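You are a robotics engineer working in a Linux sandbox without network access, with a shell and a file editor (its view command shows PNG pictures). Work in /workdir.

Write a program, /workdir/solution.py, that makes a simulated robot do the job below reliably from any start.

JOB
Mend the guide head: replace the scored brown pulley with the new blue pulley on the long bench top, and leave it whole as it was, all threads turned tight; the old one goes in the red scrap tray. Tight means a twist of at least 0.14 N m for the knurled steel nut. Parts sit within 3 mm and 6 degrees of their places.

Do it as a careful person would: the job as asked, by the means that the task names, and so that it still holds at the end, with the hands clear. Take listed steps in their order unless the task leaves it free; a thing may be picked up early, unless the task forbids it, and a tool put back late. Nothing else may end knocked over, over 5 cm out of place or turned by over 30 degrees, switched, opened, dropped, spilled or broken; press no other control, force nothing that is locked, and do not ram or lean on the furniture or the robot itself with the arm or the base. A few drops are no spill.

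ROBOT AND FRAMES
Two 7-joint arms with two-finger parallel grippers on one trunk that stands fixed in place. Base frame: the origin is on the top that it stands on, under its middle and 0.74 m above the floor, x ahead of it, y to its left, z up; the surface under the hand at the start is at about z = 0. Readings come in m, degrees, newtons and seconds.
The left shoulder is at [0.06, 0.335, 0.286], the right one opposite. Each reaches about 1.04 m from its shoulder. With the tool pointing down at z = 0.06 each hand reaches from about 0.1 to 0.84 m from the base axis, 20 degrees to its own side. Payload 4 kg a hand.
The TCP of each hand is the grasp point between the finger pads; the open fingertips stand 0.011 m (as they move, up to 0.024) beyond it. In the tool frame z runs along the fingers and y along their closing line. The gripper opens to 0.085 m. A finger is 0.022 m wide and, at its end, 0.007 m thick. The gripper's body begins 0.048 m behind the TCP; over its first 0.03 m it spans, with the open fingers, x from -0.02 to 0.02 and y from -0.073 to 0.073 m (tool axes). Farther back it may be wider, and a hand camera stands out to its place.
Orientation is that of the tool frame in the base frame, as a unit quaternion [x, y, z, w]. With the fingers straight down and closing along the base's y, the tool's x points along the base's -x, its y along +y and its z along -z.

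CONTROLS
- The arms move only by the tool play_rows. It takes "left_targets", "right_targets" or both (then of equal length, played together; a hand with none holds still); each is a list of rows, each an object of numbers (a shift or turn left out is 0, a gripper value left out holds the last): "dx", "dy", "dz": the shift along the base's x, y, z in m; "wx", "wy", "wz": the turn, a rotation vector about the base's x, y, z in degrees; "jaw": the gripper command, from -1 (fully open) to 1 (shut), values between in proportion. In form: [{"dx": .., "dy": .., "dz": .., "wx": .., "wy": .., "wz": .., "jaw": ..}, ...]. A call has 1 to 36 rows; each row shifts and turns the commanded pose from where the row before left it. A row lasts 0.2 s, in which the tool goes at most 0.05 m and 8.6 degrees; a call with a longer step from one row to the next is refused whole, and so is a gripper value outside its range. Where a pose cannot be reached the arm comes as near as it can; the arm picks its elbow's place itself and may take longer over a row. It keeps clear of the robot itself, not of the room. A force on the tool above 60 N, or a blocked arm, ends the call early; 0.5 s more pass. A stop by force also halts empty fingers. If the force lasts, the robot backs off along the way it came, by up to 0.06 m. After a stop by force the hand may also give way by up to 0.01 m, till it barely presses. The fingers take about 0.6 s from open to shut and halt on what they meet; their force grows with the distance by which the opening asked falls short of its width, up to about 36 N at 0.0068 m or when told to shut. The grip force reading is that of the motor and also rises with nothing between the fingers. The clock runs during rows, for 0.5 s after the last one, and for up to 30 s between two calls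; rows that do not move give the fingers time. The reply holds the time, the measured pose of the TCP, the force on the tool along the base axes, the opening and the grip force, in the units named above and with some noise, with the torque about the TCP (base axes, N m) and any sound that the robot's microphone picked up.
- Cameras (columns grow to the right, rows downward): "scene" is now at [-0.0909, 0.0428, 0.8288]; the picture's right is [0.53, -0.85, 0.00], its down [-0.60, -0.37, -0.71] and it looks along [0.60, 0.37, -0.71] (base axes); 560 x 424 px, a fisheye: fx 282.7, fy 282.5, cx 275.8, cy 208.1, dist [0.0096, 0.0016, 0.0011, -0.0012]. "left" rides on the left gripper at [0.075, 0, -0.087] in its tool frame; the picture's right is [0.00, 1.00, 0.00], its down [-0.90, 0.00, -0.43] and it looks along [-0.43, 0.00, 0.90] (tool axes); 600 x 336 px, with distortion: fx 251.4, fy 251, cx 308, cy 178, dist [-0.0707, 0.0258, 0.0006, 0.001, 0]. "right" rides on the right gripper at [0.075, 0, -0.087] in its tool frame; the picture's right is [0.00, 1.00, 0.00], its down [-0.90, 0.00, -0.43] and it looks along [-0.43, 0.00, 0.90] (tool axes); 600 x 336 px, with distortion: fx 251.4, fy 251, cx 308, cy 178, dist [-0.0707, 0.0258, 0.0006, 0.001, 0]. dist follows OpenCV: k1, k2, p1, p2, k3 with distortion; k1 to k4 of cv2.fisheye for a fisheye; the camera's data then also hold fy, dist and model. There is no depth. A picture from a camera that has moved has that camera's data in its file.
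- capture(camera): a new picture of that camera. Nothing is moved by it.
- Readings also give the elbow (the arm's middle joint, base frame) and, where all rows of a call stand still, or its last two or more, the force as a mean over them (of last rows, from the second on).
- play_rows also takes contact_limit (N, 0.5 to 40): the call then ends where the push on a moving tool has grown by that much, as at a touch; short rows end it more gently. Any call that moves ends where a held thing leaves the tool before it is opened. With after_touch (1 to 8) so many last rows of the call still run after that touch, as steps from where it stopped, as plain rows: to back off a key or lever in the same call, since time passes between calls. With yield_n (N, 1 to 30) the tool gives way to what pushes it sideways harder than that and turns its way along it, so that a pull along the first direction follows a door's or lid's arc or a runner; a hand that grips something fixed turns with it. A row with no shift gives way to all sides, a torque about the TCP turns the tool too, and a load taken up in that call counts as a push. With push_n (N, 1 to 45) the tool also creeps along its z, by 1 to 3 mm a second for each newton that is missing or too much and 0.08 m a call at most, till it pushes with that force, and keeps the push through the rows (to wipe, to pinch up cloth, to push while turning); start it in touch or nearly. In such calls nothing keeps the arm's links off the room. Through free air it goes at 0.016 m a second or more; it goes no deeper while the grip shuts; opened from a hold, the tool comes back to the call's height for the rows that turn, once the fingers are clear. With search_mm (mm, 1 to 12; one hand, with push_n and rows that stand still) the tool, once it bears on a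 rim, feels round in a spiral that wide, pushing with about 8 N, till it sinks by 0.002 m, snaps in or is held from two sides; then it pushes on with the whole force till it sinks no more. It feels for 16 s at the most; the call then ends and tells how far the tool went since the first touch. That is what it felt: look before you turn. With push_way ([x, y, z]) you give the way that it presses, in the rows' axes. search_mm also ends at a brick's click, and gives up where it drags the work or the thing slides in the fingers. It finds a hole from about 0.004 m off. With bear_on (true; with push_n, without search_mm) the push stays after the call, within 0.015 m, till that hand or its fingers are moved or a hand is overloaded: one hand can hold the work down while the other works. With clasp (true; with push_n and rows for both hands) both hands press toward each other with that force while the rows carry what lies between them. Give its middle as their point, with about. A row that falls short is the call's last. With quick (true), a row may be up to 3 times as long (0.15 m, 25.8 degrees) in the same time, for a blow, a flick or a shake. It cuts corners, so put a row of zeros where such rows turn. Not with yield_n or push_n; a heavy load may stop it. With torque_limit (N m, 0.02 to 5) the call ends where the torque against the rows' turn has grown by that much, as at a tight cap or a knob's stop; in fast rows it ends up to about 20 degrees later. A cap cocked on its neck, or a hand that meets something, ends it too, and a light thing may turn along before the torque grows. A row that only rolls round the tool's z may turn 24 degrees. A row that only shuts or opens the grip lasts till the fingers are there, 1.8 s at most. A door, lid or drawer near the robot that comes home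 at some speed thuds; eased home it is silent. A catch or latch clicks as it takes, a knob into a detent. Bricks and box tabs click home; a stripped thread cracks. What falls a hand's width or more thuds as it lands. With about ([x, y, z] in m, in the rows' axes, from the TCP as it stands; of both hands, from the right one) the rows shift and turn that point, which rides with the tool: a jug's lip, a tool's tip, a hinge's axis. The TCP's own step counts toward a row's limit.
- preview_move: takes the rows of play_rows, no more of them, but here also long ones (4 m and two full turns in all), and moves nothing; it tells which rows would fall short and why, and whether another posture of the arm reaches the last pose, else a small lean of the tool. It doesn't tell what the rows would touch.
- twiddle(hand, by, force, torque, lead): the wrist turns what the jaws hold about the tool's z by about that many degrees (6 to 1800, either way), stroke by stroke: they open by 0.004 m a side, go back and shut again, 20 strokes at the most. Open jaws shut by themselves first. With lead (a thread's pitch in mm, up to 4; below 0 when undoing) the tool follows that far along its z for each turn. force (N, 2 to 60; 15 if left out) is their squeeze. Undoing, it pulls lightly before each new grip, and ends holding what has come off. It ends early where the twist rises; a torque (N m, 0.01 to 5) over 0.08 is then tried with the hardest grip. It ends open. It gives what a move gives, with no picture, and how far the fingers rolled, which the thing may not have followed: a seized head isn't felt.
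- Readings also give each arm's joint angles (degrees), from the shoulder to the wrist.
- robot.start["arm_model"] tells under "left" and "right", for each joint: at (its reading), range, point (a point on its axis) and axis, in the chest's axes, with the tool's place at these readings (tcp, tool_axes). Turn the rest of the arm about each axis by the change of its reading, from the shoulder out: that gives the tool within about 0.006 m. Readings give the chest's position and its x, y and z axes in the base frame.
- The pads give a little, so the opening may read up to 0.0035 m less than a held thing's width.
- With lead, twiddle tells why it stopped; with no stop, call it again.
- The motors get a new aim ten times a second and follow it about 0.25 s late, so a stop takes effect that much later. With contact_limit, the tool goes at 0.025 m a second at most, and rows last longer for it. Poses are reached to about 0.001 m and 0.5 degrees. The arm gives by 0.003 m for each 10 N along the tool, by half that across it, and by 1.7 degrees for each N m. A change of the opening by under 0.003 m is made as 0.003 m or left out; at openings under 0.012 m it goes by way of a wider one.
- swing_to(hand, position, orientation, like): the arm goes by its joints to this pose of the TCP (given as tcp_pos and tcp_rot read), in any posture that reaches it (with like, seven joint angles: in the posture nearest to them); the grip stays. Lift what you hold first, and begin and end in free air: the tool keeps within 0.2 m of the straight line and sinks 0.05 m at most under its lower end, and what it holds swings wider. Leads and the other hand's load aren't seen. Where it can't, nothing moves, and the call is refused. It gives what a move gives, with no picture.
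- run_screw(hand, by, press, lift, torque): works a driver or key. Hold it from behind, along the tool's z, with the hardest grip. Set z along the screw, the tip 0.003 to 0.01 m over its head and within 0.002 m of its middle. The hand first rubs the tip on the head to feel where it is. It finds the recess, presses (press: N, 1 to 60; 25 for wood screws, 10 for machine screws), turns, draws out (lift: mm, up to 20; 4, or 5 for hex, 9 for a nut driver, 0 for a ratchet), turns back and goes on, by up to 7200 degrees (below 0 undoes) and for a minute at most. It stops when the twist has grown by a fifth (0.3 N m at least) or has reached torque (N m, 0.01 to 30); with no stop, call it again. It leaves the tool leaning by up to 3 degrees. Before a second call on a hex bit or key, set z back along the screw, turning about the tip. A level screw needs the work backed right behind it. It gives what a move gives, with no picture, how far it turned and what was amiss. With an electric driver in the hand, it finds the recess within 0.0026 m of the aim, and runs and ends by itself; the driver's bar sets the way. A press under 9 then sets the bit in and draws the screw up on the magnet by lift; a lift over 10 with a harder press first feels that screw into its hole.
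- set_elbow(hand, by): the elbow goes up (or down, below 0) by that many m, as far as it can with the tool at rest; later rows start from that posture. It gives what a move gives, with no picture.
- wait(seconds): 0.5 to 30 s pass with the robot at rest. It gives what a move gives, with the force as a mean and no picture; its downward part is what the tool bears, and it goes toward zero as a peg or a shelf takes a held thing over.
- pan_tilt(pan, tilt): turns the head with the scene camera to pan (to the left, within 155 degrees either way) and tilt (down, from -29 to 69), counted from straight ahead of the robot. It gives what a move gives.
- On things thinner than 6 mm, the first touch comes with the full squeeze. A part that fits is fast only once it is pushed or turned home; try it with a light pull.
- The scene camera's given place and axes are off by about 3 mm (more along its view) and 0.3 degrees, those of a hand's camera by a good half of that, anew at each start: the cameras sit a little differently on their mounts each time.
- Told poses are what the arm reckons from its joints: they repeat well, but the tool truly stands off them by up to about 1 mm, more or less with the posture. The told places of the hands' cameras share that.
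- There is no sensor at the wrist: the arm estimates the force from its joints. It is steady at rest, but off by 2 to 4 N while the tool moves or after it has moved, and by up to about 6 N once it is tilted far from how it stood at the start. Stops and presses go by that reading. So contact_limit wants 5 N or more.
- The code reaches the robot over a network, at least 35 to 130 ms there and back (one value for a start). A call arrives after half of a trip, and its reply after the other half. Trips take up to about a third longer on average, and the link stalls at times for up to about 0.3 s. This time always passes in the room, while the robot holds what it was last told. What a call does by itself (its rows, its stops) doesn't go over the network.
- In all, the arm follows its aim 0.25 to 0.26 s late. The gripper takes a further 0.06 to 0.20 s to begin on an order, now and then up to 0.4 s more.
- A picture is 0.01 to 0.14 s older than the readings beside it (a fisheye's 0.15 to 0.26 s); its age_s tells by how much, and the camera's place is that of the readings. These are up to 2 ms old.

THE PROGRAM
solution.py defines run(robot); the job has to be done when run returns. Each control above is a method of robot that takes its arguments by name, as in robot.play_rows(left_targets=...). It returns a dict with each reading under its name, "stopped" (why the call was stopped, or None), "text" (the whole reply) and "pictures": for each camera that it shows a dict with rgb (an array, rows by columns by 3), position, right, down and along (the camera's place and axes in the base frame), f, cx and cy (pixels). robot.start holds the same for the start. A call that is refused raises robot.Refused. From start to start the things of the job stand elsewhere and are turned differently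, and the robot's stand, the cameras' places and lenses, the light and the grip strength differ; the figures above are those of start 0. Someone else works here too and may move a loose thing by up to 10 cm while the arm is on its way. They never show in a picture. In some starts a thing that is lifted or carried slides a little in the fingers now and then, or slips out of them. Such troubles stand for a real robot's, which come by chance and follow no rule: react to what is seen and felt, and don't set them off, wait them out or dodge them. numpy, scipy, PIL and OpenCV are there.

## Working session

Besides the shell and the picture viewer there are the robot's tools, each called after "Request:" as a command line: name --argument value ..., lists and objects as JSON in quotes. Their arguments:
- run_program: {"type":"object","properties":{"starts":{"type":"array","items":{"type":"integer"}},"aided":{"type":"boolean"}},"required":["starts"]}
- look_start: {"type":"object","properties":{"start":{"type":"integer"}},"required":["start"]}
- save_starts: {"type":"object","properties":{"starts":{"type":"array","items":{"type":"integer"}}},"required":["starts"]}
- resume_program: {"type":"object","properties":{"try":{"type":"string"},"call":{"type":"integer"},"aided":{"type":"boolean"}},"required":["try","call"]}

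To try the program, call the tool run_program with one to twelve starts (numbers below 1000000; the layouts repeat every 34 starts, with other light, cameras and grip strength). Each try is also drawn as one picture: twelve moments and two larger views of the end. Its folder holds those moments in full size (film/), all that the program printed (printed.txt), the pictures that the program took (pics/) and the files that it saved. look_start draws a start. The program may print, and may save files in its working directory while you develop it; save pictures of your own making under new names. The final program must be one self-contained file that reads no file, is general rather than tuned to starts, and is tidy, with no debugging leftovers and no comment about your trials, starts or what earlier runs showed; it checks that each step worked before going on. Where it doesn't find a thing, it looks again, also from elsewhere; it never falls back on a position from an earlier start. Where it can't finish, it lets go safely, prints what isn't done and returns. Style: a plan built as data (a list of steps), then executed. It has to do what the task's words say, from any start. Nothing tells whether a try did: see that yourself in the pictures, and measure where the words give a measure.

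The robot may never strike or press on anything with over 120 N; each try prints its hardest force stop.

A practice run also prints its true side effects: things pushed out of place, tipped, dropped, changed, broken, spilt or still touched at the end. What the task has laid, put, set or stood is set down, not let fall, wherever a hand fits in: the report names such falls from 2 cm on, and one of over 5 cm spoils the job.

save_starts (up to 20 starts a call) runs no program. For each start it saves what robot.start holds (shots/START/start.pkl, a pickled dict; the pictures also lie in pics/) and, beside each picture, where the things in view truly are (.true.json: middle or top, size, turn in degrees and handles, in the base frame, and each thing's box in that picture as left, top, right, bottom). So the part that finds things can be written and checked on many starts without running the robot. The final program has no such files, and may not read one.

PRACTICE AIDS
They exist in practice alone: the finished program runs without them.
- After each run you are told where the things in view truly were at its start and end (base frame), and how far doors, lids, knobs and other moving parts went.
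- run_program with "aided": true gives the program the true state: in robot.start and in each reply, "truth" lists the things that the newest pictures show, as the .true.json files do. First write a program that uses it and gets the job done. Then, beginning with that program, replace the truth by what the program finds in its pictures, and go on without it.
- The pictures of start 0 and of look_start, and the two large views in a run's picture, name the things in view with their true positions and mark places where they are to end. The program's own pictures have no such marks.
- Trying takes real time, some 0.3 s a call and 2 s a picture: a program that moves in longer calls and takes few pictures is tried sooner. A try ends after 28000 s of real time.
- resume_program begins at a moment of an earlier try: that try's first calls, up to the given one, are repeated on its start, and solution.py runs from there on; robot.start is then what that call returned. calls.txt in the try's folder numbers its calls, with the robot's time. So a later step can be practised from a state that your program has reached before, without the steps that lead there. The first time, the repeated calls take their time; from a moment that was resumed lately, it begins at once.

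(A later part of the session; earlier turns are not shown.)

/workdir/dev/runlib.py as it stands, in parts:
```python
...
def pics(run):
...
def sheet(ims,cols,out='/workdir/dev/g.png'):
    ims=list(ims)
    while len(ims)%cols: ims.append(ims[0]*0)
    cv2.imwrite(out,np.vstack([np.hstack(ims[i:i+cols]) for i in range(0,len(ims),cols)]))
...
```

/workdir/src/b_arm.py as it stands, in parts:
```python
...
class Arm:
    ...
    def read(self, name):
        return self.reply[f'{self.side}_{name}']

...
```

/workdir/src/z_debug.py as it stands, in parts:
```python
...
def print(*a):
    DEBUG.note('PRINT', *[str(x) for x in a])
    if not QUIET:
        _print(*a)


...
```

```bash
cd /workdir && cat src/e_eyes.py src/f_job.py
```

```text
# -------------------------------------------------------------------------------- looking

SEARCH_SPOTS = ((0.36, 0.38), (0.28, 0.22), (0.3, 0.56), (0.5, 0.5))
ROUND_THE_HEAD = ((0, 0), (-0.22, -0.08), (0.22, 0), (0, 0.16), (-0.25, 0.15))


def camera_over(spot, height, yaw, lean):
    pose = Pose(level(spot, height), yaw, lean)
    return pose.shifted(-pose.axes @ LENS)


class Eyes:
    """Takes the hand camera where it is needed and keeps the bench's record true."""

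    def __init__(self, robot, hand):
        self.robot, self.hand, self.bench = robot, hand, hand.bench
        self.mount = np.zeros(6)    # how the camera sits off its told place and axes

    def look(self):
        picture = self.robot.capture(camera='left')['pictures']['left']
        view = View(picture, round(self.hand.arm.opening, 3), self.mount)
        if self.hand.part:
            blank(view.free, view.pixels(self.hand.load_points(self.hand.arm.pose)), 6)
        return view

    def look_from(self, poses):
        return [self.look() for pose in poses if self.hand.go(pose, FULL_OPENING)]

    def look_round(self, target, distance, count):
        """Views of a place from several sides."""
        solids, views, taken = self.bench.everything(), [], []
        poses = []
        for yaw, lean in product(YAWS[::2], (15, 0, 30, -15, -30, -40)):
            axes = Pose(target, yaw, lean).axes
            pose = Pose(target - axes @ (LENS + distance * GAZE), yaw, lean)
            sight = target + np.linspace(0.025, distance, 12)[:, None] * -(axes @ GAZE)
            if pose.in_reach() and self.hand.room([pose], FULL_OPENING, solids) > 0.01:
                poses.append((abs(lean - 5) / 30 + 2 * (distances(solids, sight).min() < 0.002), pose))
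        for _ in range(min(len(poses), count + 5)):
            if len(views) == count:
                break

            def cost(option):
                pose = option[1]
                alike = max(((pose.axes @ GAZE) @ gaze for gaze in taken), default=0.0)
                return option[0] + 12 * max(alike - 0.8, 0) + abs(pose.yaw - self.hand.arm.pose.yaw) / 500

            best = min(poses, key=cost)
            poses.remove(best)
            if self.hand.go(best[1], FULL_OPENING):
                views.append(self.look())
                taken.append(best[1].axes @ GAZE)
        return views

    # -- the things that stand on the bench

    def survey_head(self):
        """Find the head from high above; returns the views that showed it."""
        for spot, turn in product(SEARCH_SPOTS, (-70, -160)):
            yaw = bearing(level(spot) - SHOULDER) + turn
            back = 0.06 * about_z(yaw + 105)[:, 0]
            views = self.look_from([camera_over(level(spot) - shift, 0.5, yaw, 15) for shift in (0, back)])
            found = find_head(views, level(spot)) if views else None
            if found:
                self.bench.put_head(*found)
                return views
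        raise Trouble('the guide head is not to be seen')

    def survey_leaflet(self):
        """Look to both sides of the head for the leaflet; returns the pairs of views."""
        bench, pairs = self.bench, []
        for lean, turn in product((-15, 0), (-90, -270)):
            views = self.look_from([camera_over(bench.on_head(along), 0.48, bench.yaw + turn, lean)
                                    for along in (-0.03, 0.03)])
            pairs += [views] if len(views) == 2 else []
            bench.leaflet = find_leaflet(pairs, bench.centre) if pairs else None
            if bench.leaflet:
                break
        return pairs

    def calibrate(self):
        """Measure the head and the camera's mount from close by."""
        bench, views = self.bench, []
        for along, height, turn, lean in ((0.01, 0.15, -90, 0), (0.01, 0.15, -135, 15),
                                          (AXLE_GAP, 0.148, -180, 0), (0.01, 0.17, -245, 0),
                                          (0.01, 0.17, -180, 0), (-AXLE_GAP, 0.148, -180, 0)):
            views += self.look_from([Pose(bench.on_head(along, 0, height), bench.yaw + turn, lean)])
        found = measure_head(views, bench.centre, bench.yaw, self.mount) if len(views) > 3 else None
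        if not found:
            self.mount[:] = 0
            raise Trouble('the guide head could not be measured')
        bench.put_head(*found)

    def search_tray(self, views):
        bench = self.bench
        for along, across in ROUND_THE_HEAD:
            bench.tray = find_tray(views, bench.centre)
            if bench.tray:
                return
            views = self.look_round(bench.on_head(1.5 * along, across), 0.45, 2)
        raise Trouble('the scrap tray is not to be seen')

    # -- the parts

    def check(self, part, radius=0.006):
        """Measure a part from where the hand is; tells whether it is about where it was."""
        reading = read_again(part, self.look(), self.bench.everything(part), radius)
        if reading.credible:
            part.centre, part.axes = reading.centre, reading.axes
        return reading.credible

    def likely_places(self, kind, views, middle, radius):
        """Where a lost part may be: first on the open bench, then among the other things."""
        bench = self.bench
        solids, parts = bench.everything(), bench.those('fitted', 'loose', 'scrapped')
        heights = kind.height * 0.8 + np.arange(0, 0.09, 0.012)
        alike = bench.solids_of(part for part in parts if part.kind.colour == kind.colour)
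        return (candidates(views, kind, middle, radius, heights[:1], solids,
                           bench.frame() + bench.solids_of(parts)),
                candidates(views, kind, middle, radius, heights, solids, alike))

    def examine(self, part, place):
        """Look closely at a place; tells whether the part lies there, and notes how."""
        bench, kind = self.bench, part.kind
        views = self.look_round(place, 0.22 if kind.oblong else 0.18, 3)
        if len(views) < 2:
            return False
        twins = bench.solids_of(other for other in bench.those('loose') if other.kind.colour == kind.colour)
        for near in self.likely_places(kind, views, place, 0.02 + kind.length / 2)[1][:3]:
            found = identify(part, views, near, bench)
            if found and found.gap_to(twins) > -OVERLAP:
                for shoved in bench.those('loose'):
                    shoved.state = 'loose' if found.gap_to(shoved.solids) > -OVERLAP else 'lost'
                part.state, part.centre, part.axes = 'loose', found.centre, found.axes
                if kind.reversible and part.tilt > 90:
                    part.axes = part.axes * [1, -1, -1]
                return True
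        return False

    def search(self, part, views=None):
        """Find a lost part, and how it lies."""
        bench, seen = self.bench, []
        spots = [bench.on_head(*spot) for spot in ROUND_THE_HEAD]
        for spot in spots if part.centre is None else [level(part.centre)] + spots:
            views = views or self.look_round(spot, 0.38, 3)
            fresh = [[place for place in places if all(apart(place, old) > 0.015 for old in seen)]
                     for places in self.likely_places(part.kind, views, spot, 0.45)]
            for place in fresh[0][:1] + fresh[1][:2] + fresh[0][1:3]:
                if all(apart(place, old) > 0.015 for old in seen):
                    seen.append(place)
                    if self.examine(part, place):
                        return
            views = None
        raise Trouble(f'the {part.name} is not to be seen')


# -------------------------------------------------------------------------------- the job

ABOVE_AXLES = 0.096     # height of a part's underside when it is brought over its axle
TIGHT = 0.3             # N m, twice what is asked
ATTEMPTS = 6


def turning(start, by, axis, lead):
    """Poses that turn the tool about a thread's axis and follow its lead."""
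    count = int(np.ceil(abs(by) / (8 if abs(start.lean) > 1 else 23)))
    return [start.turned(angle, axis).raised(lead * angle / 360)
            for angle in np.linspace(0, by, count + 1)]


class Job:
    """The steps of the plan. Each checks its result and may be begun anew after a Trouble."""

    def __init__(self, robot):
        self.robot = robot
        self.arm, self.bench = Arm(robot, 'left'), Bench()
        self.hand = Hand(self.arm, self.bench)
        self.eyes = Eyes(robot, self.hand)

    # -- what the steps share

    def fetch(self, part, leans=LEANS):
        """Pick a part up from wherever it is."""
        if part.state == 'lost':
            self.eyes.search(part)
        for _ in range(3):
            grip = self.hand.reach_for(part, self.hand.grips(part, leans))
            centre, axes = part.centre, part.axes
            if part.state == 'loose' and not self.eyes.check(part):
                part.state = 'lost'
                raise Trouble(f'the {part.name} is not where it was')
            if apart(centre, part.centre) < 0.003:
                break
        turn = bearing((part.axes @ axes.T)[:, 0])
        grip = replace(grip, pose=grip.pose.turned(turn, centre).shifted(part.centre - centre))
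        self.hand.close_on(part, grip)
        self.hand.take_up(part, grip)

    def pick_up(self, part, leans):
        """Grip a part squarely at one of these leans, if need be by way of a better place."""
        for _ in range(5):
            self.fetch(part, leans)
            if self.hand.grip.plain and self.hand.grip.pose.lean in leans:
                return
            self.hand.park()
        raise Trouble(f'the {part.name} cannot be gripped squarely')

    def fitting_leans(self, part):
        """The slight leans at which there is room to put a part on its axle."""
        grips = self.hand.grips(self.bench.seated(part), ceiling=3.5)
        return {grip.pose.lean for grip in grips if abs(grip.pose.lean) <= 10}

    def best_poses(self, centre, yaws):
        """The poses that bring the held part to this place, those with the most room first."""
        solids, opening = self.bench.everything(), self.hand.grip.width + PLAY
        options = [(abs(yaw - self.bench.yaw + 180) / 100, self.hand.pose_for(centre, yaw)) for yaw in yaws]
        return best_first(options, lambda pose: self.hand.hazard(pose, opening, solids))

    def put_on(self, part, poses):
        """Bring the held part over its axle and lower it till it rests."""
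        pose = self.hand.approach(poses, ABOVE_AXLES - part.kind.seat - part.kind.proud)
        above = self.hand.lower_to(pose, 8)
        if above is not None and above > 0.004:
            self.arm.play([self.arm.pose] * 3, push_n=10, search_mm=5)
            self.hand.check_hold()
            above = self.hand.lower_to(replace(self.arm.pose, at=level(self.arm.pose.at, pose.at[2])), 8)
        if above is not None and above > 0.004:
            raise Trouble(f'the {part.name} did not go on')

    def leave_fitted(self, part):
        """Let go of a part on its axle, and see that it is there."""
        self.hand.part = None
        self.hand.withdraw()
        seat = self.bench.seat_of(part)
        part.state, part.centre, part.axes = 'fitted', seat, self.bench.axes
        if not self.eyes.check(part, 0.003) or apart(part.centre, seat) > 0.003:
            part.state = 'lost'
            raise Trouble(f'the {part.name} is not on its axle')
        part.centre, part.axes = seat, self.bench.axes

    def stroke_for(self, nut):
        """The grip at the low end of the widest stroke that there is room for, and its sweep."""
        seated = self.bench.seated(nut)
        solids, yaws, strokes = self.bench.surroundings(), np.arange(-330.0, 0.0, 10.0), []
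        for lean in (0, 5, -5, 10, -10):
            grips = [grip_on(seated, yaw, lean) for yaw in yaws]
            rooms = [self.hand.room([grip.pose], grip.width + PLAY, solids)
                     if grip.pose.in_reach(140) else 0.0 for grip in grips]
            for count in (14, 12, 10, 8, 6):
                for first in range(len(yaws) - count):
                    room, middle = min(rooms[first:first + count + 1]), yaws[first] + 5 * count
                    worth = count + 300 * room - abs(lean) / 2 - abs(middle - self.bench.yaw + 180) / 50
                    strokes += [(worth, grips[first], 10.0 * count)] if room > 0.002 else []
        if not strokes:
            raise Trouble(f'there is no room to turn the {nut.name}')
        return max(strokes, key=lambda stroke: stroke[0])[1:]

    def recover(self):
        """After a Trouble: set down what is held, or else draw the hand back."""
        for _ in range(3):
            try:
                if self.hand.part:
                    self.hand.grip = replace(self.hand.grip, plain=False)
                    self.hand.lift_clear()
                    self.hand.park()
                elif self.arm.at[2] < 0.15:
                    self.hand.withdraw()
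                return
            except Trouble as trouble:
                print(trouble)
        if self.hand.part:
            self.hand.lower_to(replace(self.arm.pose, at=level(self.arm.at)), 6)
        if self.hand.part:
            self.hand.let_go('lost')

    # -- the steps

    def clear_right_arm(self, _):
        right = Arm(self.robot, 'right')
        right.move(replace(right.pose, at=np.array([0.25, -0.15, 0.42])))

    def survey(self, part):
        views = self.eyes.survey_head()
        pairs = self.eyes.survey_leaflet()
        self.eyes.calibrate()
        if self.bench.leaflet:
            self.bench.leaflet = find_leaflet(pairs, self.bench.centre) or self.bench.leaflet
        self.eyes.search_tray(views)
        self.eyes.search(part, views)

    def take_off(self, part):
        self.pick_up(part, LEANS)
        self.hand.park()

    def unscrew(self, nut):
        if nut.state != 'fitted':
            return self.take_off(nut)
        arm, axis = self.arm, self.bench.seat_of(nut)
        grip, sweep = self.stroke_for(nut)
        self.hand.close_on(nut, self.hand.reach_for(nut, [grip]))
        for turns in np.arange(0, THREAD_TURNS + 3, sweep / 360):
            held = grip.pose.raised(PITCH * min(turns, THREAD_TURNS))
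            if turns:
                arm.play(turning(held.turned(sweep, axis), -sweep, axis, 0), NUT.width + 0.011)
            way = turning(held.raised(0.003), sweep, axis, PITCH)
            if arm.play(way + way[-1:] * 2, 0.0):
                raise Trouble(f'the hand was stopped while it turned the {nut.name}')
            slack = arm.read('force')[2] > -6 and arm.at[2] > way[-1].at[2] - 0.0015
            if slack and not arm.move(way[-1].raised(0.008), 0.002, contact_limit=10):
                nut.centre = axis + (arm.pose.at[2] - grip.pose.at[2]) * UP
                self.hand.take_up(nut, grip)
                return self.hand.park()
        raise Trouble(f'the {nut.name} does not come off')

    def scrap(self, part):
        bench = self.bench
        self.pick_up(part, LEANS)
        for _ in range(3):
            tray = bench.tray
            centre = tray.foot + (TRAY_FLOOR + part.kind.height / 2) * UP
            pose = self.hand.approach(self.best_poses(centre, YAWS), 0.11)
            bench.tray = find_tray([self.eyes.look()], centre) or tray
            if apart(bench.tray.foot, centre) < 0.01:
                break
        self.arm.move(pose.raised(0.045))
        above = self.hand.lower_to(pose, 5)
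        if above is None or above > 0.008:
            raise Trouble(f'the {part.name} did not reach the bottom of the tray')
        self.hand.let_go('scrapped')

    def fit(self, part):
        self.pick_up(part, self.fitting_leans(part))
        yaws = self.bench.yaw - np.array([0, 180, 360]) if part.kind.oblong else YAWS
        self.put_on(part, self.best_poses(self.bench.rest_of(part), yaws))
        self.leave_fitted(part)

    def screw_on(self, nut):
        if nut.state == 'fitted':
            self.unscrew(nut)
        arm, axis = self.arm, self.bench.seat_of(nut)
        grip, sweep = self.stroke_for(nut)
        top = grip.pose.turned(sweep, axis)
        self.pick_up(nut, [top.lean])
        self.put_on(nut, [self.hand.pose_for(self.bench.rest_of(nut), top.yaw)])
        self.hand.part, nut.state, nut.centre = None, 'fitted', axis
        turns, stops = 0.0, 0
        while stops < 2 and turns < THREAD_TURNS + 3:
            held = top.raised(PITCH * max(THREAD_TURNS - turns, 0))
            if turns:
                back = top.yaw - arm.pose.yaw
                arm.play(turning(held.turned(-back, axis), back, axis, 0), NUT.width + 0.011)
                if arm.set_jaws(0.0) < 0.005:
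                    break
            way = turning(held.raised(-0.001), -sweep, axis, PITCH)
            stopped = arm.play(line(way[0], way[0].turned(-30, axis), 1) if stops else way,
                               torque_limit=TIGHT)
            turns += max(top.yaw - arm.pose.yaw, 1) / 360
            stops = stops + 1 if stopped else 0
        if stops < 2:
            nut.state = 'lost'
            raise Trouble(f'the {nut.name} did not catch its thread')
        if turns < THREAD_TURNS - 1:
            raise Trouble(f'the {nut.name} jammed before it was down')
        self.leave_fitted(nut)

    def press_on(self, cap):
        arm = self.arm
        self.pick_up(cap, [min(self.fitting_leans(cap), key=abs, default=0)])
        snaps = arm.snaps
        self.put_on(cap, self.best_poses(self.bench.rest_of(cap), YAWS))
        arm.play([arm.pose] * 10, push_n=25)
        self.leave_fitted(cap)
        top = Pose(self.bench.on_head(0, 0, CAP.seat + CAP.height + fingertip(0)), arm.pose.yaw)
        arm.play(line(arm.pose, top.raised(0.015), 0.03), 0.0)
        arm.move(top.raised(-0.004), 0.002, contact_limit=6)
        arm.play([arm.pose] * 10, push_n=45)
        above = arm.at[2] - top.at[2]
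        arm.move(top.raised(HOVER))
        if above > 0.003 or arm.snaps == snaps:
            raise Trouble('the cap did not snap home')

    def stand_clear(self, _):
        self.hand.go(self.arm.pose.raised(max(0.3 - self.arm.at[2], 0.0)), FULL_OPENING)


PLAN = [
    (Job.clear_right_arm, None, 'draw the right arm back'),
    (Job.survey, 'new pulley', 'find the head, the tray and the new pulley'),
    (Job.take_off, 'cap', 'pull the cap off'),
    (Job.unscrew, 'far nut', 'undo the far nut'),
    (Job.unscrew, 'near nut', 'undo the near nut'),
    (Job.take_off, 'bridge', 'lift the bridge off'),
    (Job.take_off, 'spacer', 'take the spacer off'),
    (Job.scrap, 'old pulley', 'put the scored pulley into the scrap tray'),
    (Job.fit, 'new pulley', 'fit the new pulley'),
    (Job.fit, 'spacer', 'fit the spacer'),
    (Job.fit, 'bridge', 'fit the bridge'),
    (Job.screw_on, 'near nut', 'tighten the near nut'),
    (Job.screw_on, 'far nut', 'tighten the far nut'),
    (Job.press_on, 'cap', 'press the cap home'),
]


def carry_out(job, action, name):
    """Do one step, anew after each Trouble; tells whether it got done."""
    for _ in range(ATTEMPTS):
        try:
            action(job, job.bench.parts.get(name))
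            return True
        except (Trouble, job.robot.Refused) as trouble:
            print(trouble)
            job.recover()
    return False


def run(robot):
    job, left = Job(robot), list(PLAN)
    while left and carry_out(job, *left[0][:2]):
        left.pop(0)
    carry_out(job, Job.stand_clear, None)
    print('Not done: ' + '; '.join(step[2] for step in left) if left else 'The guide head is mended.')
```

```bash
cd /workdir && cat src/z_debug.py src/y_drop.py dev/build.sh dev/env.py; ls dev runs
```

```text
# ---------------------------------------------------------------------------- development log
import pickle as _pickle, sys as _sys, time as _time


def _fmt(w):
    if isinstance(w, Part):
        return f'<{w.name} {w.state} {_fmt(w.centre)} t{w.tilt:.0f}>'
    if isinstance(w, Pose):
        return f'({_fmt(w.at)} y{w.yaw:.0f} l{w.lean:.0f})'
    if isinstance(w, Grip):
        return f'G{_fmt(w.pose)} w{w.width:.3f} rest{w.rest:.0f} tilt{w.tilt} {w.plain}'
    if isinstance(w, Reading):
        return f'R{_fmt(w.centre)} axis{_fmt(w.axes[:, 2].round(2))} share{w.share:.2f} ev{w.evidence:.1f}'
    if isinstance(w, Solid):
        return f'S{_fmt(w.foot)} L{w.length:.3f} yaw{bearing(w.axes[:, 0]):.1f}'
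    if isinstance(w, (np.ndarray, float)):
        return str(np.round(w, 4).tolist())
    if isinstance(w, tuple):
        return ' '.join(_fmt(x) for x in w)
    if isinstance(w, (str, int, bool, np.bool_, Exception)) or w is None:
        return str(w)
    return '.'


class _Debug:
    def __init__(self):
        self.lines, self.pics, self.calls, self.job, self.truth = [], [], 0, None, None

    def note(self, *words):
        self.lines.append(' '.join(_fmt(w) for w in words))

    def picture(self, reply):
        f, names = _sys._getframe(2), []
        while f:
            if f.f_code.co_name not in ('traced', 'look', '<listcomp>', 'run', 'carry_out', 'call'):
                names.append(f.f_code.co_name)
            f = f.f_back
        tag = '/'.join(names[:3][::-1])
        bench = self.job.bench
        state = {p.name: (p.state, None if p.centre is None else p.centre.copy(), p.axes.copy()) for p in bench.parts.values()}
        state['_'] = dict(centre=bench.centre, axes=bench.axes, tray=bench.tray and vars(bench.tray), leaflet=bench.leaflet and vars(bench.leaflet),
                          mount=self.job.eyes.mount.copy(), opening=self.job.arm.opening)
        self.pics.append((self.calls, tag, {k: v for k, v in reply.items() if k not in ('pictures', 'arm_model', 'text')}, state))
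        T = reply.get('truth')
        self.truth = T['things'] if isinstance(T, dict) else T
        self.note('   PIC', self.calls, tag)

    def compare(self, part):
        word = {'old pulley': 'brown', 'new pulley': 'blue'}.get(part.name, part.name.split()[-1])
        T = [t for t in self.truth or [] if word in t['name'] and 'centre' in t]
        if T and part.centre is not None:
            t = min(T, key=lambda t: np.linalg.norm(t['centre'] - part.centre))
            self.note('  TRUE', part.name, 'err mm', ((part.centre - t['centre']) * 1e3).round(1), 'tilt', t['tilt'], 'est', round(part.tilt))

    def save(self):
        open('log.txt', 'w').write('\n'.join(self.lines) + '\n')
        _pickle.dump(self.pics, open('pics.pkl', 'wb'))


DEBUG = _Debug()
QUIET = "_drop" in globals()


class _Spy:
    def __init__(self, robot):
        self._robot, self.start, self.Refused = robot, robot.start, robot.Refused

    def __getattr__(self, name):
        def call(**k):
            DEBUG.calls += 1
            r = getattr(self._robot, name)(**k)
            if name == 'preview_move':
                if 'short' in r['text']:
                    DEBUG.note('  ', DEBUG.calls, 'preview', r['text'][:200])
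            elif name == 'capture':
                DEBUG.picture(r)
            else:
                known = ('t:', 'left_', 'right_', 'chest', 'head pan', 'right joints', 'left joints', 'truth')
                extra = [l[:130] for l in r['text'].split('\n') if not l.startswith(known)]
                a = Rotation.from_quat(r['left_tcp_rot']).as_matrix()
                opts = {x: y for x, y in k.items() if 'targets' not in x}
                n = len(k.get('left_targets', []))
                DEBUG.note('  ', DEBUG.calls, f"t{r['t']} n{n}", str(r['left_tcp_pos']), f"y{bearing(a[:, 1]) - 90:.1f} l{np.degrees(np.arcsin(a[2, 0])):.1f}",
                           'F', str(r['left_force']), 'Tz', r['left_torque'][2], 'w', r['left_width'], r['left_gripper_force'],
                           'j7', r['left_joint angles'][6], 'el', r['left_elbow'][2], str(opts or ''), str(extra or ''))
            return r
        return call


def _trace(owner, name, label):
    inner = owner[name] if isinstance(owner, dict) else getattr(owner, name)

    def traced(*a, **k):
        t = _time.process_time()
        shown = tuple(x for x in a if isinstance(x, (Part, Pose, Grip, str)))
        if label == 'STEP':
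            DEBUG.note('STEP', a[1].__name__, a[2])
            return inner(*a, **k)
        try:
            r = inner(*a, **k)
        except Trouble as e:
            if not getattr(e, 'noted', False):
                e.noted = True
                DEBUG.note('TROUBLE', name, e)
            raise
        DEBUG.note(' ' + label, name, _fmt(tuple(x for x in a if isinstance(x, (Part, Pose, Grip, str)))), '->', r, f'cpu{_time.process_time() - t:.1f}')
        if name in ('search', 'check'):
            DEBUG.compare(a[1])
        return r
    if isinstance(owner, dict):
        owner[name] = traced
    else:
        setattr(owner, name, traced)


for _n in ('find_head', 'measure_head', 'find_leaflet', 'find_tray', 'identify'):
    _trace(globals(), _n, 'V')
_trace(globals(), 'carry_out', 'STEP')
for _n in ('search', 'check'):
    _trace(Eyes, _n, 'E')
for _n in ('reach_for', 'approach', 'lower_to', 'close_on', 'check_hold'):
    if _n != 'check_hold':
        _trace(Hand, _n, 'H')
_trace(Job, 'stroke_for', 'J')
_init, _run, _print = Job.__init__, run, print


def print(*a):
    DEBUG.note('PRINT', *[str(x) for x in a])
    if not QUIET:
        _print(*a)


def _new_init(self, robot):
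    _init(self, robot)
    DEBUG.job = self


Job.__init__ = _new_init


def run(robot):
    try:
        _run(_Spy(robot))
    except BaseException:
        import traceback
        DEBUG.note(traceback.format_exc())
        _print(traceback.format_exc()[-700:])
    finally:
        DEBUG.save()


# practice only: let parts fall, to gather views and to try the recovery
ROUND_THE_HEAD = ROUND_THE_HEAD[:1]
_rng = np.random.default_rng(0)


def _true(job, part, since):
    word = {'old pulley': 'brown', 'new pulley': 'blue'}.get(part.name, part.name.split()[-1])
    others = [p.centre for p in job.bench.parts.values() if p is not part and p.centre is not None and p.kind is part.kind]
    for _, _, rep, _ in DEBUG.pics[since:][::-1]:
        T = rep['truth']
        for t in T['things'] if isinstance(T, dict) else T:
            if word in t['name'] and 'centre' in t and all(np.linalg.norm(o - t['centre']) > 0.008 for o in others):
                return t


def _drop(job, part):
    hand, arm, bench = job.hand, job.arm, job.bench
    way = about_z(_rng.uniform(0, 360))[:, 0]
    start = level(bench.seat_of(part) + way * _rng.uniform(-0.03, 0.04), 0.1 + part.kind.height / 2)
    hand.approach((hand.pose_for(start, yaw) for yaw in ([-135., -315.] if part.kind.oblong else [-135., -90., -180., -45., -225.])), 0.0)
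    speed = _rng.choice([0.0, 0.01, 0.02])
    rows = [dict(dx=float(way[0] * speed), dy=float(way[1] * speed), jaw=1 - 2 * (part.kind.width + 0.012) / 0.085)] * 3
    if not arm.pose.shifted(3 * speed * way).in_reach():
        rows = [dict(jaw=rows[0]['jaw'])]
    arm.reply = job.robot.play_rows(left_targets=rows)
    arm.resume()
    part.state, part.centre, hand.part = 'lost', hand.load_at(arm.pose)[0], None
    since = len(DEBUG.pics)
    DEBUG.note('DROP', part, since)
    hand.withdraw()
    try:
        job.eyes.search(part)
    except Trouble:
        pass
    t = _true(job, part, since)
    tilt = t and (min(t['tilt'], 180 - t['tilt']) if part.kind.reversible else t['tilt'])
    good = t is not None and part.state == 'loose' and np.linalg.norm(part.centre - t['centre']) < 0.006 and abs(part.tilt - tilt) < 20
    DEBUG.note('RESULT', part, 'good' if good else 'BAD', str(t and (t['centre'], t['tilt'])), str(t and ((t['centre'] - bench.centre) @ bench.axes).round(3).tolist()))
    if not good:
        if t is None or t['centre'][2] < -0.05:
            part.state, part.centre = 'scrapped', np.array([5., 5., 0.])
            return False
        job.eyes.look_round(np.array(t['centre']), 0.22 if part.kind.oblong else 0.18, 3)
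        part.state, part.centre, part.axes = 'loose', np.array(t['centre']), about_z(t['yaw'])
        return tilt < 3
    return True


def _exercise(count):
    def step(job, part):
        for _ in range(count + 1):
            for attempt in range(3):
                try:
                    job.pick_up(part, (0, 5, -5, 10, -10))
                    DEBUG.note('HELD', part)
                    break
                except Trouble as e:
                    DEBUG.note('PRINT', e)
                    job.recover()
            else:
                DEBUG.note('GAVEUP', part)
                if part.state == 'lost':
                    part.state = 'loose'
                return
            if _ == count:
                return job.hand.park()
            if not _drop(job, part):
                return
    return step


PLAN = PLAN[:2] + [(_exercise(2), 'cap', ''), PLAN[3], (_exercise(3), 'far nut', ''), PLAN[4], (_exercise(2), 'near nut', ''),
                   (_exercise(2), 'bridge', ''), (_exercise(2), 'spacer', ''), (_exercise(2), 'old pulley', '')]
_plain_run = run


def run(robot):
    global _rng
    _rng = np.random.default_rng(int(robot.start['pictures']['scene']['rgb'].sum()))
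    _plain_run(robot)
#!/bin/bash
# build.sh [extra files] -> solution.py
cd /workdir/src; cat a_base.py b_arm.py c_view.py c_sight.py d_hand.py e_eyes.py f_job.py "$@" > ../solution.py; python3 -c "import ast;ast.parse(open('/workdir/solution.py').read())"
import sys,time; sys.path.insert(0,'/workdir/dev')
from runlib import *
from runlib import load as loadpic
import os
for _f in ['a_base','b_arm','c_view','c_sight','d_hand','e_eyes','f_job']:
    if os.path.exists(f'/workdir/src/{_f}.py') and not (_f in os.environ.get('SKIP','')):
        exec(compile(open(f'/workdir/src/{_f}.py').read(),f'/workdir/src/{_f}.py','exec'))
np.set_printoptions(suppress=True,linewidth=170,precision=4)
RUNS=['014_start0']+sorted(x.split('/')[-1] for x in glob.glob('/workdir/runs/015_*'))
def things(P,word):
    return [t for p in P for t in p['truth'] if word in t['name'] and 'centre' in t]
def true_head(P):
    c=about_z(-45)@things(P[:3],'bridge')[0]['centre']; return level(about_z(45)@np.round(c,2))
def overlay(view,px,sc=2,col=(0,0,255),im=None):
    if im is None:
        im=view.picture['rgb'][...,::-1].copy(); im[view.free<.5]//=2; im[view.free<.5,1]+=30
        im=cv2.resize(im,None,fx=sc,fy=sc,interpolation=cv2.INTER_CUBIC)
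    for u,v in px:
        if abs(u)<2000 and abs(v)<2000: cv2.circle(im,(int(round((u+.5)*sc-.5)),int(round((v+.5)*sc-.5))),1,col,-1)
    return im
def bench_of(p):
    S=p['state']; b=Bench(); b.centre,b.axes=S['_']['centre'],S['_']['axes']
    b.tray=S['_']['tray'] and Solid(**S['_']['tray']); b.leaflet=S['_']['leaflet'] and Solid(**S['_']['leaflet'])
    for k,q in b.parts.items(): q.state,q.centre,q.axes=S[k]
    return b
def view_of(p,mount=None):
    return View(loadpic(p['file']),round(p['state']['_']['opening'],3),p['state']['_']['mount'] if mount is None else mount)
dev:
build.sh
cam.py
drops.py
env.py
fake.py
fallback1.py
g.png
g2.png
grid.py
lib0.py
m1.png
m2.png
m3.png
mont.py
mounts.pkl
o1.txt
runlib.py
summ.py
t_c1.py
t_cal.py
t_col.py
t_d1.py
t_d2.py
t_d3.py
t_d4.py
t_d5.py
t_d6.py
t_d7.py
t_find.py
t_frame.py
t_leaf.py
t_ov.py
t_plan.py
t_tr.py
t_up.py
t_up2.py
t_up3.py

runs:
003_start0
004_start0
005_start0
006_start0
007_start0
008_start0
009_start0
010_start0
011_start0
012_start10
012_start12
012_start15
012_start18
012_start21
012_start27
012_start33
012_start4
012_start5
012_start7
012_start8
012_start9
013_start21
014_start0
015_start1
015_start10
015_start12
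015_start15
015_start18
015_start2
015_start21
015_start24
015_start27
015_start33
015_start5
015_start9
016_start12
017_start34
017_start39
017_start44
017_start53
017_start58
017_start61
018_start12
018_start3
018_start6
019_start101
019_start102
019_start103
019_start104
020_start105
020_start106
020_start107
020_start108
020_start109
020_start110
020_start111
020_start112
020_start113
020_start114
020_start115
020_start116
```

```bash
cd /workdir && cat dev/runlib.py dev/drops.py dev/fake.py dev/t_plan.py dev/t_d2.py dev/t_c1.py; grep -vE '^   [0-9]+ t' runs/020_start109/log.txt | head -80
```

```text
import pickle,json,numpy as np,cv2,glob,sys
sys.path.insert(0,'/workdir/dev')
from cam import load,proj
def pics(run):
    L=pickle.load(open(f'/workdir/runs/{run}/pics.pkl','rb')); out=[]
    F=sorted([f for f in glob.glob(f'/workdir/runs/{run}/pics/*.png') if not f.split('/')[-1].startswith('000')],key=lambda f:int(f.split('/')[-1].split('_')[0]))
    assert len(F)==len(L),(len(F),len(L))
    for (n,tag,rep,state),f in zip(L,F):
        f=[f]
        T=rep.get('truth'); T=T['things'] if isinstance(T,dict) else T
        out.append(dict(n=n,tag=tag,rep=rep,state=state,truth=T,file=f[0][:-4] if f else None))
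    return out
def crop(p,P,half=40,sc=4):
    c=load(p['file']); u,v=proj(c,np.array(P)); 
    im=cv2.getRectSubPix(c['rgb'][...,::-1].copy(),(2*half,2*half),(float(u),float(v)))
    im=cv2.resize(im,None,fx=sc,fy=sc,interpolation=cv2.INTER_CUBIC); cv2.putText(im,f"{p['n']} {p['tag']}",(3,14),0,0.45,(0,255,255),1); return im
def sheet(ims,cols,out='/workdir/dev/g.png'):
    ims=list(ims)
    while len(ims)%cols: ims.append(ims[0]*0)
    cv2.imwrite(out,np.vstack([np.hstack(ims[i:i+cols]) for i in range(0,len(ims),cols)]))
def tool_of(c):
    y=c['right']; x=-0.903*c['down']-0.430*c['along']; x/=np.linalg.norm(x); z=np.cross(x,y); A=np.array([x,y,z]).T
    return c['position']-A@[0.075,0,-0.087],A
N={'cap':'cap','near nut':'nut','far nut':'nut','bridge':'bridge','spacer':'spacer','old pulley':'brown','new pulley':'blue'}
# cases: (run, part name, wide views, groups of close views, truth)
import re
def cases(runs):
    out=[]
    for r in runs:
        P=pics(r); L=open(f'/workdir/runs/{r}/log.txt').read().split('\n')
        D=[(i,l) for i,l in enumerate(L) if l.startswith('DROP')]
        for i,l in D:
            m=re.match(r'DROP <(.*) lost .*> (\d+)',l); name,since=m.group(1),int(m.group(2))
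            j=next(k for k in range(i,len(L)) if L[k].startswith('RESULT'))
            n=0
            for k in range(i,len(L)):
                if L[k].startswith('   PIC'):
                    if 'look_round' not in L[k] or (k>j and 'search' in L[k]): break
                    n+=1
                if k>j and L[k].startswith((' H','DROP','STEP')): break
            Q=P[since:since+n]
            if not Q: continue
            others=[v[1] for k,v in Q[0]['state'].items() if k not in('_',name) and v[1] is not None and N.get(k,k.split()[-1].replace('pulley','blue'))==N[name]]
            T=[t for t in things(Q,N[name]) if all(np.linalg.norm(o-t['centre'])>0.008 for o in others) and t['centre'][2]>-0.05]
            out.append(dict(run=r,name=name,pics=Q,truth=T[-1] if T else None,res=L[j]))
    return out
def aim_of(vs):
    A=np.zeros((3,3)); b=np.zeros(3)
    for v in vs:
        c,g=np.array(v.picture['position']),np.array(v.picture['along']); M=np.eye(3)-np.outer(g,g); A+=M; b+=M@c
    return np.linalg.solve(A+1e-9*np.eye(3),b)
def groups(c):
    """close groups of views: (aim, views)"""
    V=[view_of(p) for p in c['pics']]; out=[]; i=0
    while i<len(V)-1:
        g=V[i:i+2]; a=aim_of(g)
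        d=[np.linalg.norm(np.array(v.picture['position'])-a) for v in g]
        off=lambda v:np.linalg.norm(np.cross(a-np.array(v.picture['position']),np.array(v.picture['along'])))
        if abs(d[0]-d[1])>0.006 or off(g[0])>0.002 or min(abs(d[0]-x) for x in (.18,.22,.38))>0.012: i+=1; continue
        if i+2<len(V) and off(V[i+2])<0.004 and abs(np.linalg.norm(np.array(V[i+2].picture['position'])-a)-d[0])<0.01: g=V[i:i+3]
        out.append((a,d[0],g,i)); i+=len(g)
    return out
ALL=sorted(x.split('/')[-1] for x in glob.glob('/workdir/runs/017_*'))
def patch(v,P,size,out=200,im=None):
    u=v.pixels(np.array([P]))[0]; d=np.linalg.norm(v.camera[0]-P); half=size/d*v.picture['f']
    im=v.picture['rgb'][...,::-1].copy() if im is None else im
    s=out/2/half; M=np.array([[s,0,out/2-s*u[0]],[0,s,out/2-s*u[1]]])
    return cv2.warpAffine(im,M,(out,out),flags=cv2.INTER_CUBIC),M
def marks(im,M,px,col=(0,0,255)):
    for q in px@M[:,:2].T+M[:,2]:
        if np.abs(q).max()<3000: cv2.circle(im,tuple(int(round(x)) for x in q),1,col,-1)
    return im
exec(open('/workdir/dev/env.py').read())
class FakeArm(Arm):
    def __init__(s):
        s.pose=Pose(np.array([.377,.501,.375]),0.); s.w=.085; s.snaps=0; s.reply={'stopped':None}; s.rows=0; s.obj=None
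    at=property(lambda s:s.pose.at); opening=property(lambda s:s.w)
    def read(s,n): return {'force':[0,0,0],'gripper_force':30}[n]
    def can_follow(s,p): return True
    def settle(s): pass
    def resume(s): pass
    def play(s,poses,opening=None,**o):
        if opening is not None: s.w=opening or s.obj
        last=s.pose
        for p in poses:
            d=np.linalg.norm(p.at-last.at); r=np.degrees(Rotation.from_matrix(p.axes@last.axes.T).magnitude())
            assert d<.05 and (r<8.6 or (abs(p.lean)<1 and r<24)),(d,r)
            last=p
        s.rows+=len(poses); s.pose=last
        if 'push_n' in o: s.snaps+=1
        if 'torque_limit' in o:
            s.k=getattr(s,'k',0)+abs(poses[0].yaw-poses[-1].yaw)/360
            if s.k>6: 
                s.stops=getattr(s,'stops',0)+1
                if s.stops==2: s.k=s.stops=0
                return 'torque'
def layout(n):
    T=[t for c in('scene','left','right') for t in json.load(open(f'/workdir/shots/{n}/pics/000_{c}.true.json'))['things']]
    g=lambda w:[t for t in T if w in t['name'] and 'centre' in t]
    job=Job.__new__(Job); job.arm=FakeArm(); b=job.bench=Bench(); job.hand=h=Hand(job.arm,b); job.eyes=e=Eyes(None,h)
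    b.put_head(level(g('bridge')[0]['centre']),45.)
    t=g('tray'); b.tray=Solid(level(t[0]['centre']),*TRAY_SIZE,about_z(t[0]['yaw'])) if t else Solid(b.on_head(.26),*TRAY_SIZE,b.axes)
    t=g('leaflet')[0]; ax=about_z(t['yaw']); b.leaflet=Solid(level(t['centre'])+ax@[0,.054,0],.46,.31,.268,ax,slope=LEAFLET_SLOPE)
    p=b.parts['new pulley']; t=[t for t in g('blue') if t['centre'][2]<.02]
    p.centre=level(t[0]['centre'],.009) if t else b.on_head(-.2,-.05,.009); p.state='loose'
    e.check=lambda *a:True; e.look=lambda:None
    close=h.close_on
    def close_on(part,grip): job.arm.obj=grip.width; close(part,grip)
    h.close_on=close_on
    def lower(pose,limit): job.arm.move(pose); return 0.
    h.lower_to=lower
    return job
find_tray=lambda *a:None
exec(open('/workdir/dev/fake.py').read())
for n in map(int,sys.argv[1:]):
    job=layout(n); t=time.time(); out=[]; h=job.hand
    park=h.park
    def p2(): 
        name=h.part.name; park(); q=(job.bench.parts[name].centre-job.bench.centre)@job.bench.axes; out.append(f'{name[:6]}@{q[0]:.2f},{q[1]:.2f}')
    h.park=p2
    rf=h.reach_for
    def r2(part,g):
        g=rf(part,g)
        if g.pose.lean or not g.plain: out.append(f'[{part.name} y{g.pose.yaw:.0f} l{g.pose.lean} {g.plain}]')
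        return g
    h.reach_for=r2
    try:
        nv=len(job.eyes.look_round(job.bench.parts['new pulley'].centre,.18,3)); out.append(f'views{nv}')
        for a,name,_ in PLAN[2:]: a(job,job.bench.parts[name])
    except Trouble as e: out.append(f'!!!! {a.__name__} {name} {e}')
    print(n,f'{time.time()-t:.0f}s rows{job.arm.rows}',' '.join(out),flush=True)
exec(open('/workdir/dev/env.py').read()); exec(open('/workdir/dev/drops.py').read())
from multiprocessing import Pool
C=cases(ALL)
def one(i):
    c=C[i]; out=[]
    if c['truth'] is None: return []
    for a,d,V,k in groups(c):
        if d>0.3: continue
        b=bench_of(c['pics'][0]); part=b.parts[c['name']]; kind=part.kind
        T=things(c['pics'][k:k+3],N[c['name']]); t=min(T,key=lambda x:apart(x['centre'],c['truth']['centre'])) if T else c['truth']
        e=Eyes.__new__(Eyes); e.bench=b; e.look_round=lambda *a:V
        real=apart(a,t['centre'])<(0.085 if kind.oblong else 0.03)
        if real==("fake" in sys.argv): continue
        t0=time.time(); R=[]
        def spy(*a):
            R.append(_identify(*a)); return R[-1]
        globals()['identify']=spy
        ok=e.examine(part,a); r=R[-1] if ok else None
        tt=min(t['tilt'],180-t['tilt']) if kind.reversible else t['tilt']
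        good=ok and np.linalg.norm(part.centre-t['centre'])<0.003 and abs(part.tilt-tt)<8
        out.append((good,ok,f"{i}:{k} {c['name']} t{t['tilt']} z{t['centre'][2]} n{len(R)} "+(f"err {((r.centre-t['centre'])*1e3).round(1)} t{part.tilt:.0f}" if r else 'None')+f" {time.time()-t0:.1f}s"))
    return out
_identify=identify
I=[int(x) for x in sys.argv[1:] if x.isdigit()] or range(len(C)); n=m=0
with Pool(2) as p:
    for o in p.imap(one,I):
        for good,ok,l in o:
            n+=1
            if (ok if 'fake' in sys.argv else not good): m+=1; print(l,flush=True)
print(m,'of',n)
exec(open('/workdir/dev/env.py').read()); exec(open('/workdir/dev/drops.py').read())
# all 'check' pictures: reading at the recorded place
RR=sorted(x.split('/')[-1] for x in glob.glob(f'/workdir/runs/{sys.argv[1]}_*')); res={}; ims=[]
for r in RR:
    P=pics(r); L=open(f'/workdir/runs/{r}/log.txt').read().split('\n')
    for p in P:
        if not p['tag'].endswith('check'): continue
        j=L.index(f"   PIC {p['n']} {p['tag']}"); name=re.match(r' E check <(.*) (fitted|loose)',L[j+1]).group(1)
        b=bench_of(p); part=b.parts[name]; v=view_of(p)
        T=things([p],N[name]); t=min(T,key=lambda t:np.linalg.norm(t['centre']-part.centre)) if T else None
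        there=t is not None and np.linalg.norm(t['centre']-part.centre)<0.007
        rd=read_again(part,v,b.everything(part),0.006 if part.state=='loose' else 0.003)
        res.setdefault((name.split()[-1],part.state,bool(there)),[]).append((rd.share,rd.fill,rd.evidence,1e3*apart(rd.centre,t['centre']) if there else 0))
        if there!=rd.credible and len(ims)<12:
            im,M=patch(v,part.centre,0.025,200); pts,_=drawing_of(part.kind,part.tilt<1).lines(v,rd.centre,rd.axes,b.everything(part))
            marks(im,M,v.pixels(rd.centre+pts@rd.axes.T)); marks(im,M,v.pixels(rd.centre+part.kind.core@rd.axes.T),(0,255,0))
            cv2.putText(im,f"{r[-3:]} s{rd.share:.2f} f{rd.fill:.2f}",(3,14),0,0.45,(0,255,255),1); ims.append(im)
for k in sorted(res): a=np.array(res[k]); print(k,len(a),'min',a.min(0).round(2),'med',np.median(a,0).round(2),'max',a.max(0).round(2))
if ims: sheet(ims,6)
STEP clear_right_arm None
STEP survey new pulley
   PIC 4 survey/survey_head/look_from
   PIC 7 survey/survey_head/look_from
 V find_head  -> None cpu1.5
   PIC 10 survey/survey_head/look_from
   PIC 13 survey/survey_head/look_from
 V find_head  -> None cpu2.9
   PIC 16 survey/survey_head/look_from
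   PIC 19 survey/survey_head/look_from
 V find_head  -> [0.368, 0.3819, 0.0] 45.0559 cpu1.1
   PIC 22 survey/survey_leaflet/look_from
   PIC 25 survey/survey_leaflet/look_from
 V find_leaflet  -> S[0.6131, 0.1696, 0.0] L0.460 yaw-150.0 cpu0.0
   PIC 28 survey/calibrate/look_from
   PIC 31 survey/calibrate/look_from
   PIC 34 survey/calibrate/look_from
   PIC 37 survey/calibrate/look_from
   PIC 40 survey/calibrate/look_from
   PIC 43 survey/calibrate/look_from
 V measure_head  -> [0.3682, 0.3826, 0.0] 45.0639 cpu0.2
 V find_leaflet  -> S[0.6148, 0.1737, 0.0] L0.464 yaw-149.8 cpu0.0
 V find_tray  -> None cpu0.4
   PIC 46 survey/search_tray/look_round
   PIC 49 survey/search_tray/look_round
 V find_tray  -> None cpu0.4
PRINT the arm did not get through (None)
PRINT the arm did not get through (None)
   PIC 56 survey/survey_head/look_from
   PIC 59 survey/survey_head/look_from
 V find_head  -> None cpu1.4
   PIC 62 survey/survey_head/look_from
   PIC 65 survey/survey_head/look_from
 V find_head  -> None cpu2.6
   PIC 68 survey/survey_head/look_from
   PIC 71 survey/survey_head/look_from
 V find_head  -> [0.369, 0.3819, 0.0] 44.9587 cpu0.9
   PIC 74 survey/survey_leaflet/look_from
   PIC 77 survey/survey_leaflet/look_from
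 V find_leaflet  -> S[0.6081, 0.1695, 0.0] L0.472 yaw-148.4 cpu0.0
   PIC 80 survey/calibrate/look_from
   PIC 83 survey/calibrate/look_from
   PIC 86 survey/calibrate/look_from
   PIC 89 survey/calibrate/look_from
   PIC 92 survey/calibrate/look_from
   PIC 95 survey/calibrate/look_from
 V measure_head  -> [0.3683, 0.3826, 0.0] 45.0844 cpu0.2
 V find_leaflet  -> S[0.6081, 0.1697, 0.0] L0.473 yaw-148.3 cpu0.0
 V find_tray  -> None cpu0.4
   PIC 98 survey/search_tray/look_round
   PIC 101 survey/search_tray/look_round
 V find_tray  -> None cpu0.4
PRINT the arm did not get through (None)
PRINT the arm did not get through (None)
   PIC 108 survey/survey_head/look_from
   PIC 111 survey/survey_head/look_from
 V find_head  -> None cpu1.5
   PIC 114 survey/survey_head/look_from
   PIC 117 survey/survey_head/look_from
 V find_head  -> None cpu2.6
   PIC 120 survey/survey_head/look_from
   PIC 123 survey/survey_head/look_from
 V find_head  -> [0.369, 0.3814, 0.0] 44.8715 cpu0.9
   PIC 126 survey/survey_leaflet/look_from
   PIC 129 survey/survey_leaflet/look_from
 V find_leaflet  -> S[0.6063, 0.1675, 0.0] L0.460 yaw-149.5 cpu0.0
   PIC 132 survey/calibrate/look_from
   PIC 135 survey/calibrate/look_from
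   PIC 138 survey/calibrate/look_from
   PIC 141 survey/calibrate/look_from
   PIC 144 survey/calibrate/look_from
   PIC 147 survey/calibrate/look_from
 V measure_head  -> [0.3686, 0.3825, 0.0] 45.0013 cpu0.2
 V find_leaflet  -> S[0.6071, 0.1673, 0.0] L0.460 yaw-149.7 cpu0.0
 V find_tray  -> None cpu0.6
   PIC 150 survey/search_tray/look_round
   PIC 153 survey/search_tray/look_round
 V find_tray  -> None cpu0.6
PRINT the arm did not get through (None)
PRINT the arm did not get through (None)
```

```bash
cd /workdir && cat > dev/t_s0.py <<'E'
exec(open('/workdir/dev/env.py').read())
P=pics('020_start109')
sheet([cv2.imread(p['file']+'.png') for p in P[:6]],2)
for p in P[:1]:
    for t in p['truth']: print(t['name'],t.get('centre'),t.get('yaw'))
E
python3 dev/t_s0.py
```

```text
blue pulley [0.414, 0.429, 0.039] -135.0
brass spacer [0.414, 0.429, 0.054] -135.0
blue pulley [0.34, 0.252, 0.009] -5.0
brass spacer [0.368, 0.382, 0.054] -135.0
blue pulley [0.321, 0.335, 0.039] -135.0
brass spacer [0.321, 0.335, 0.054] -135.0
black bridge bar [0.368, 0.382, 0.065] -135.0
knurled steel nut [0.414, 0.429, 0.078] -135.0
knurled steel nut [0.321, 0.335, 0.078] -135.0
yellow axle cap [0.368, 0.382, 0.077] -135.0
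scored brown pulley [0.368, 0.382, 0.039] -135.0
head scrap None -135.0
leaflet [0.586, 0.218, 0.133] -150.0
```

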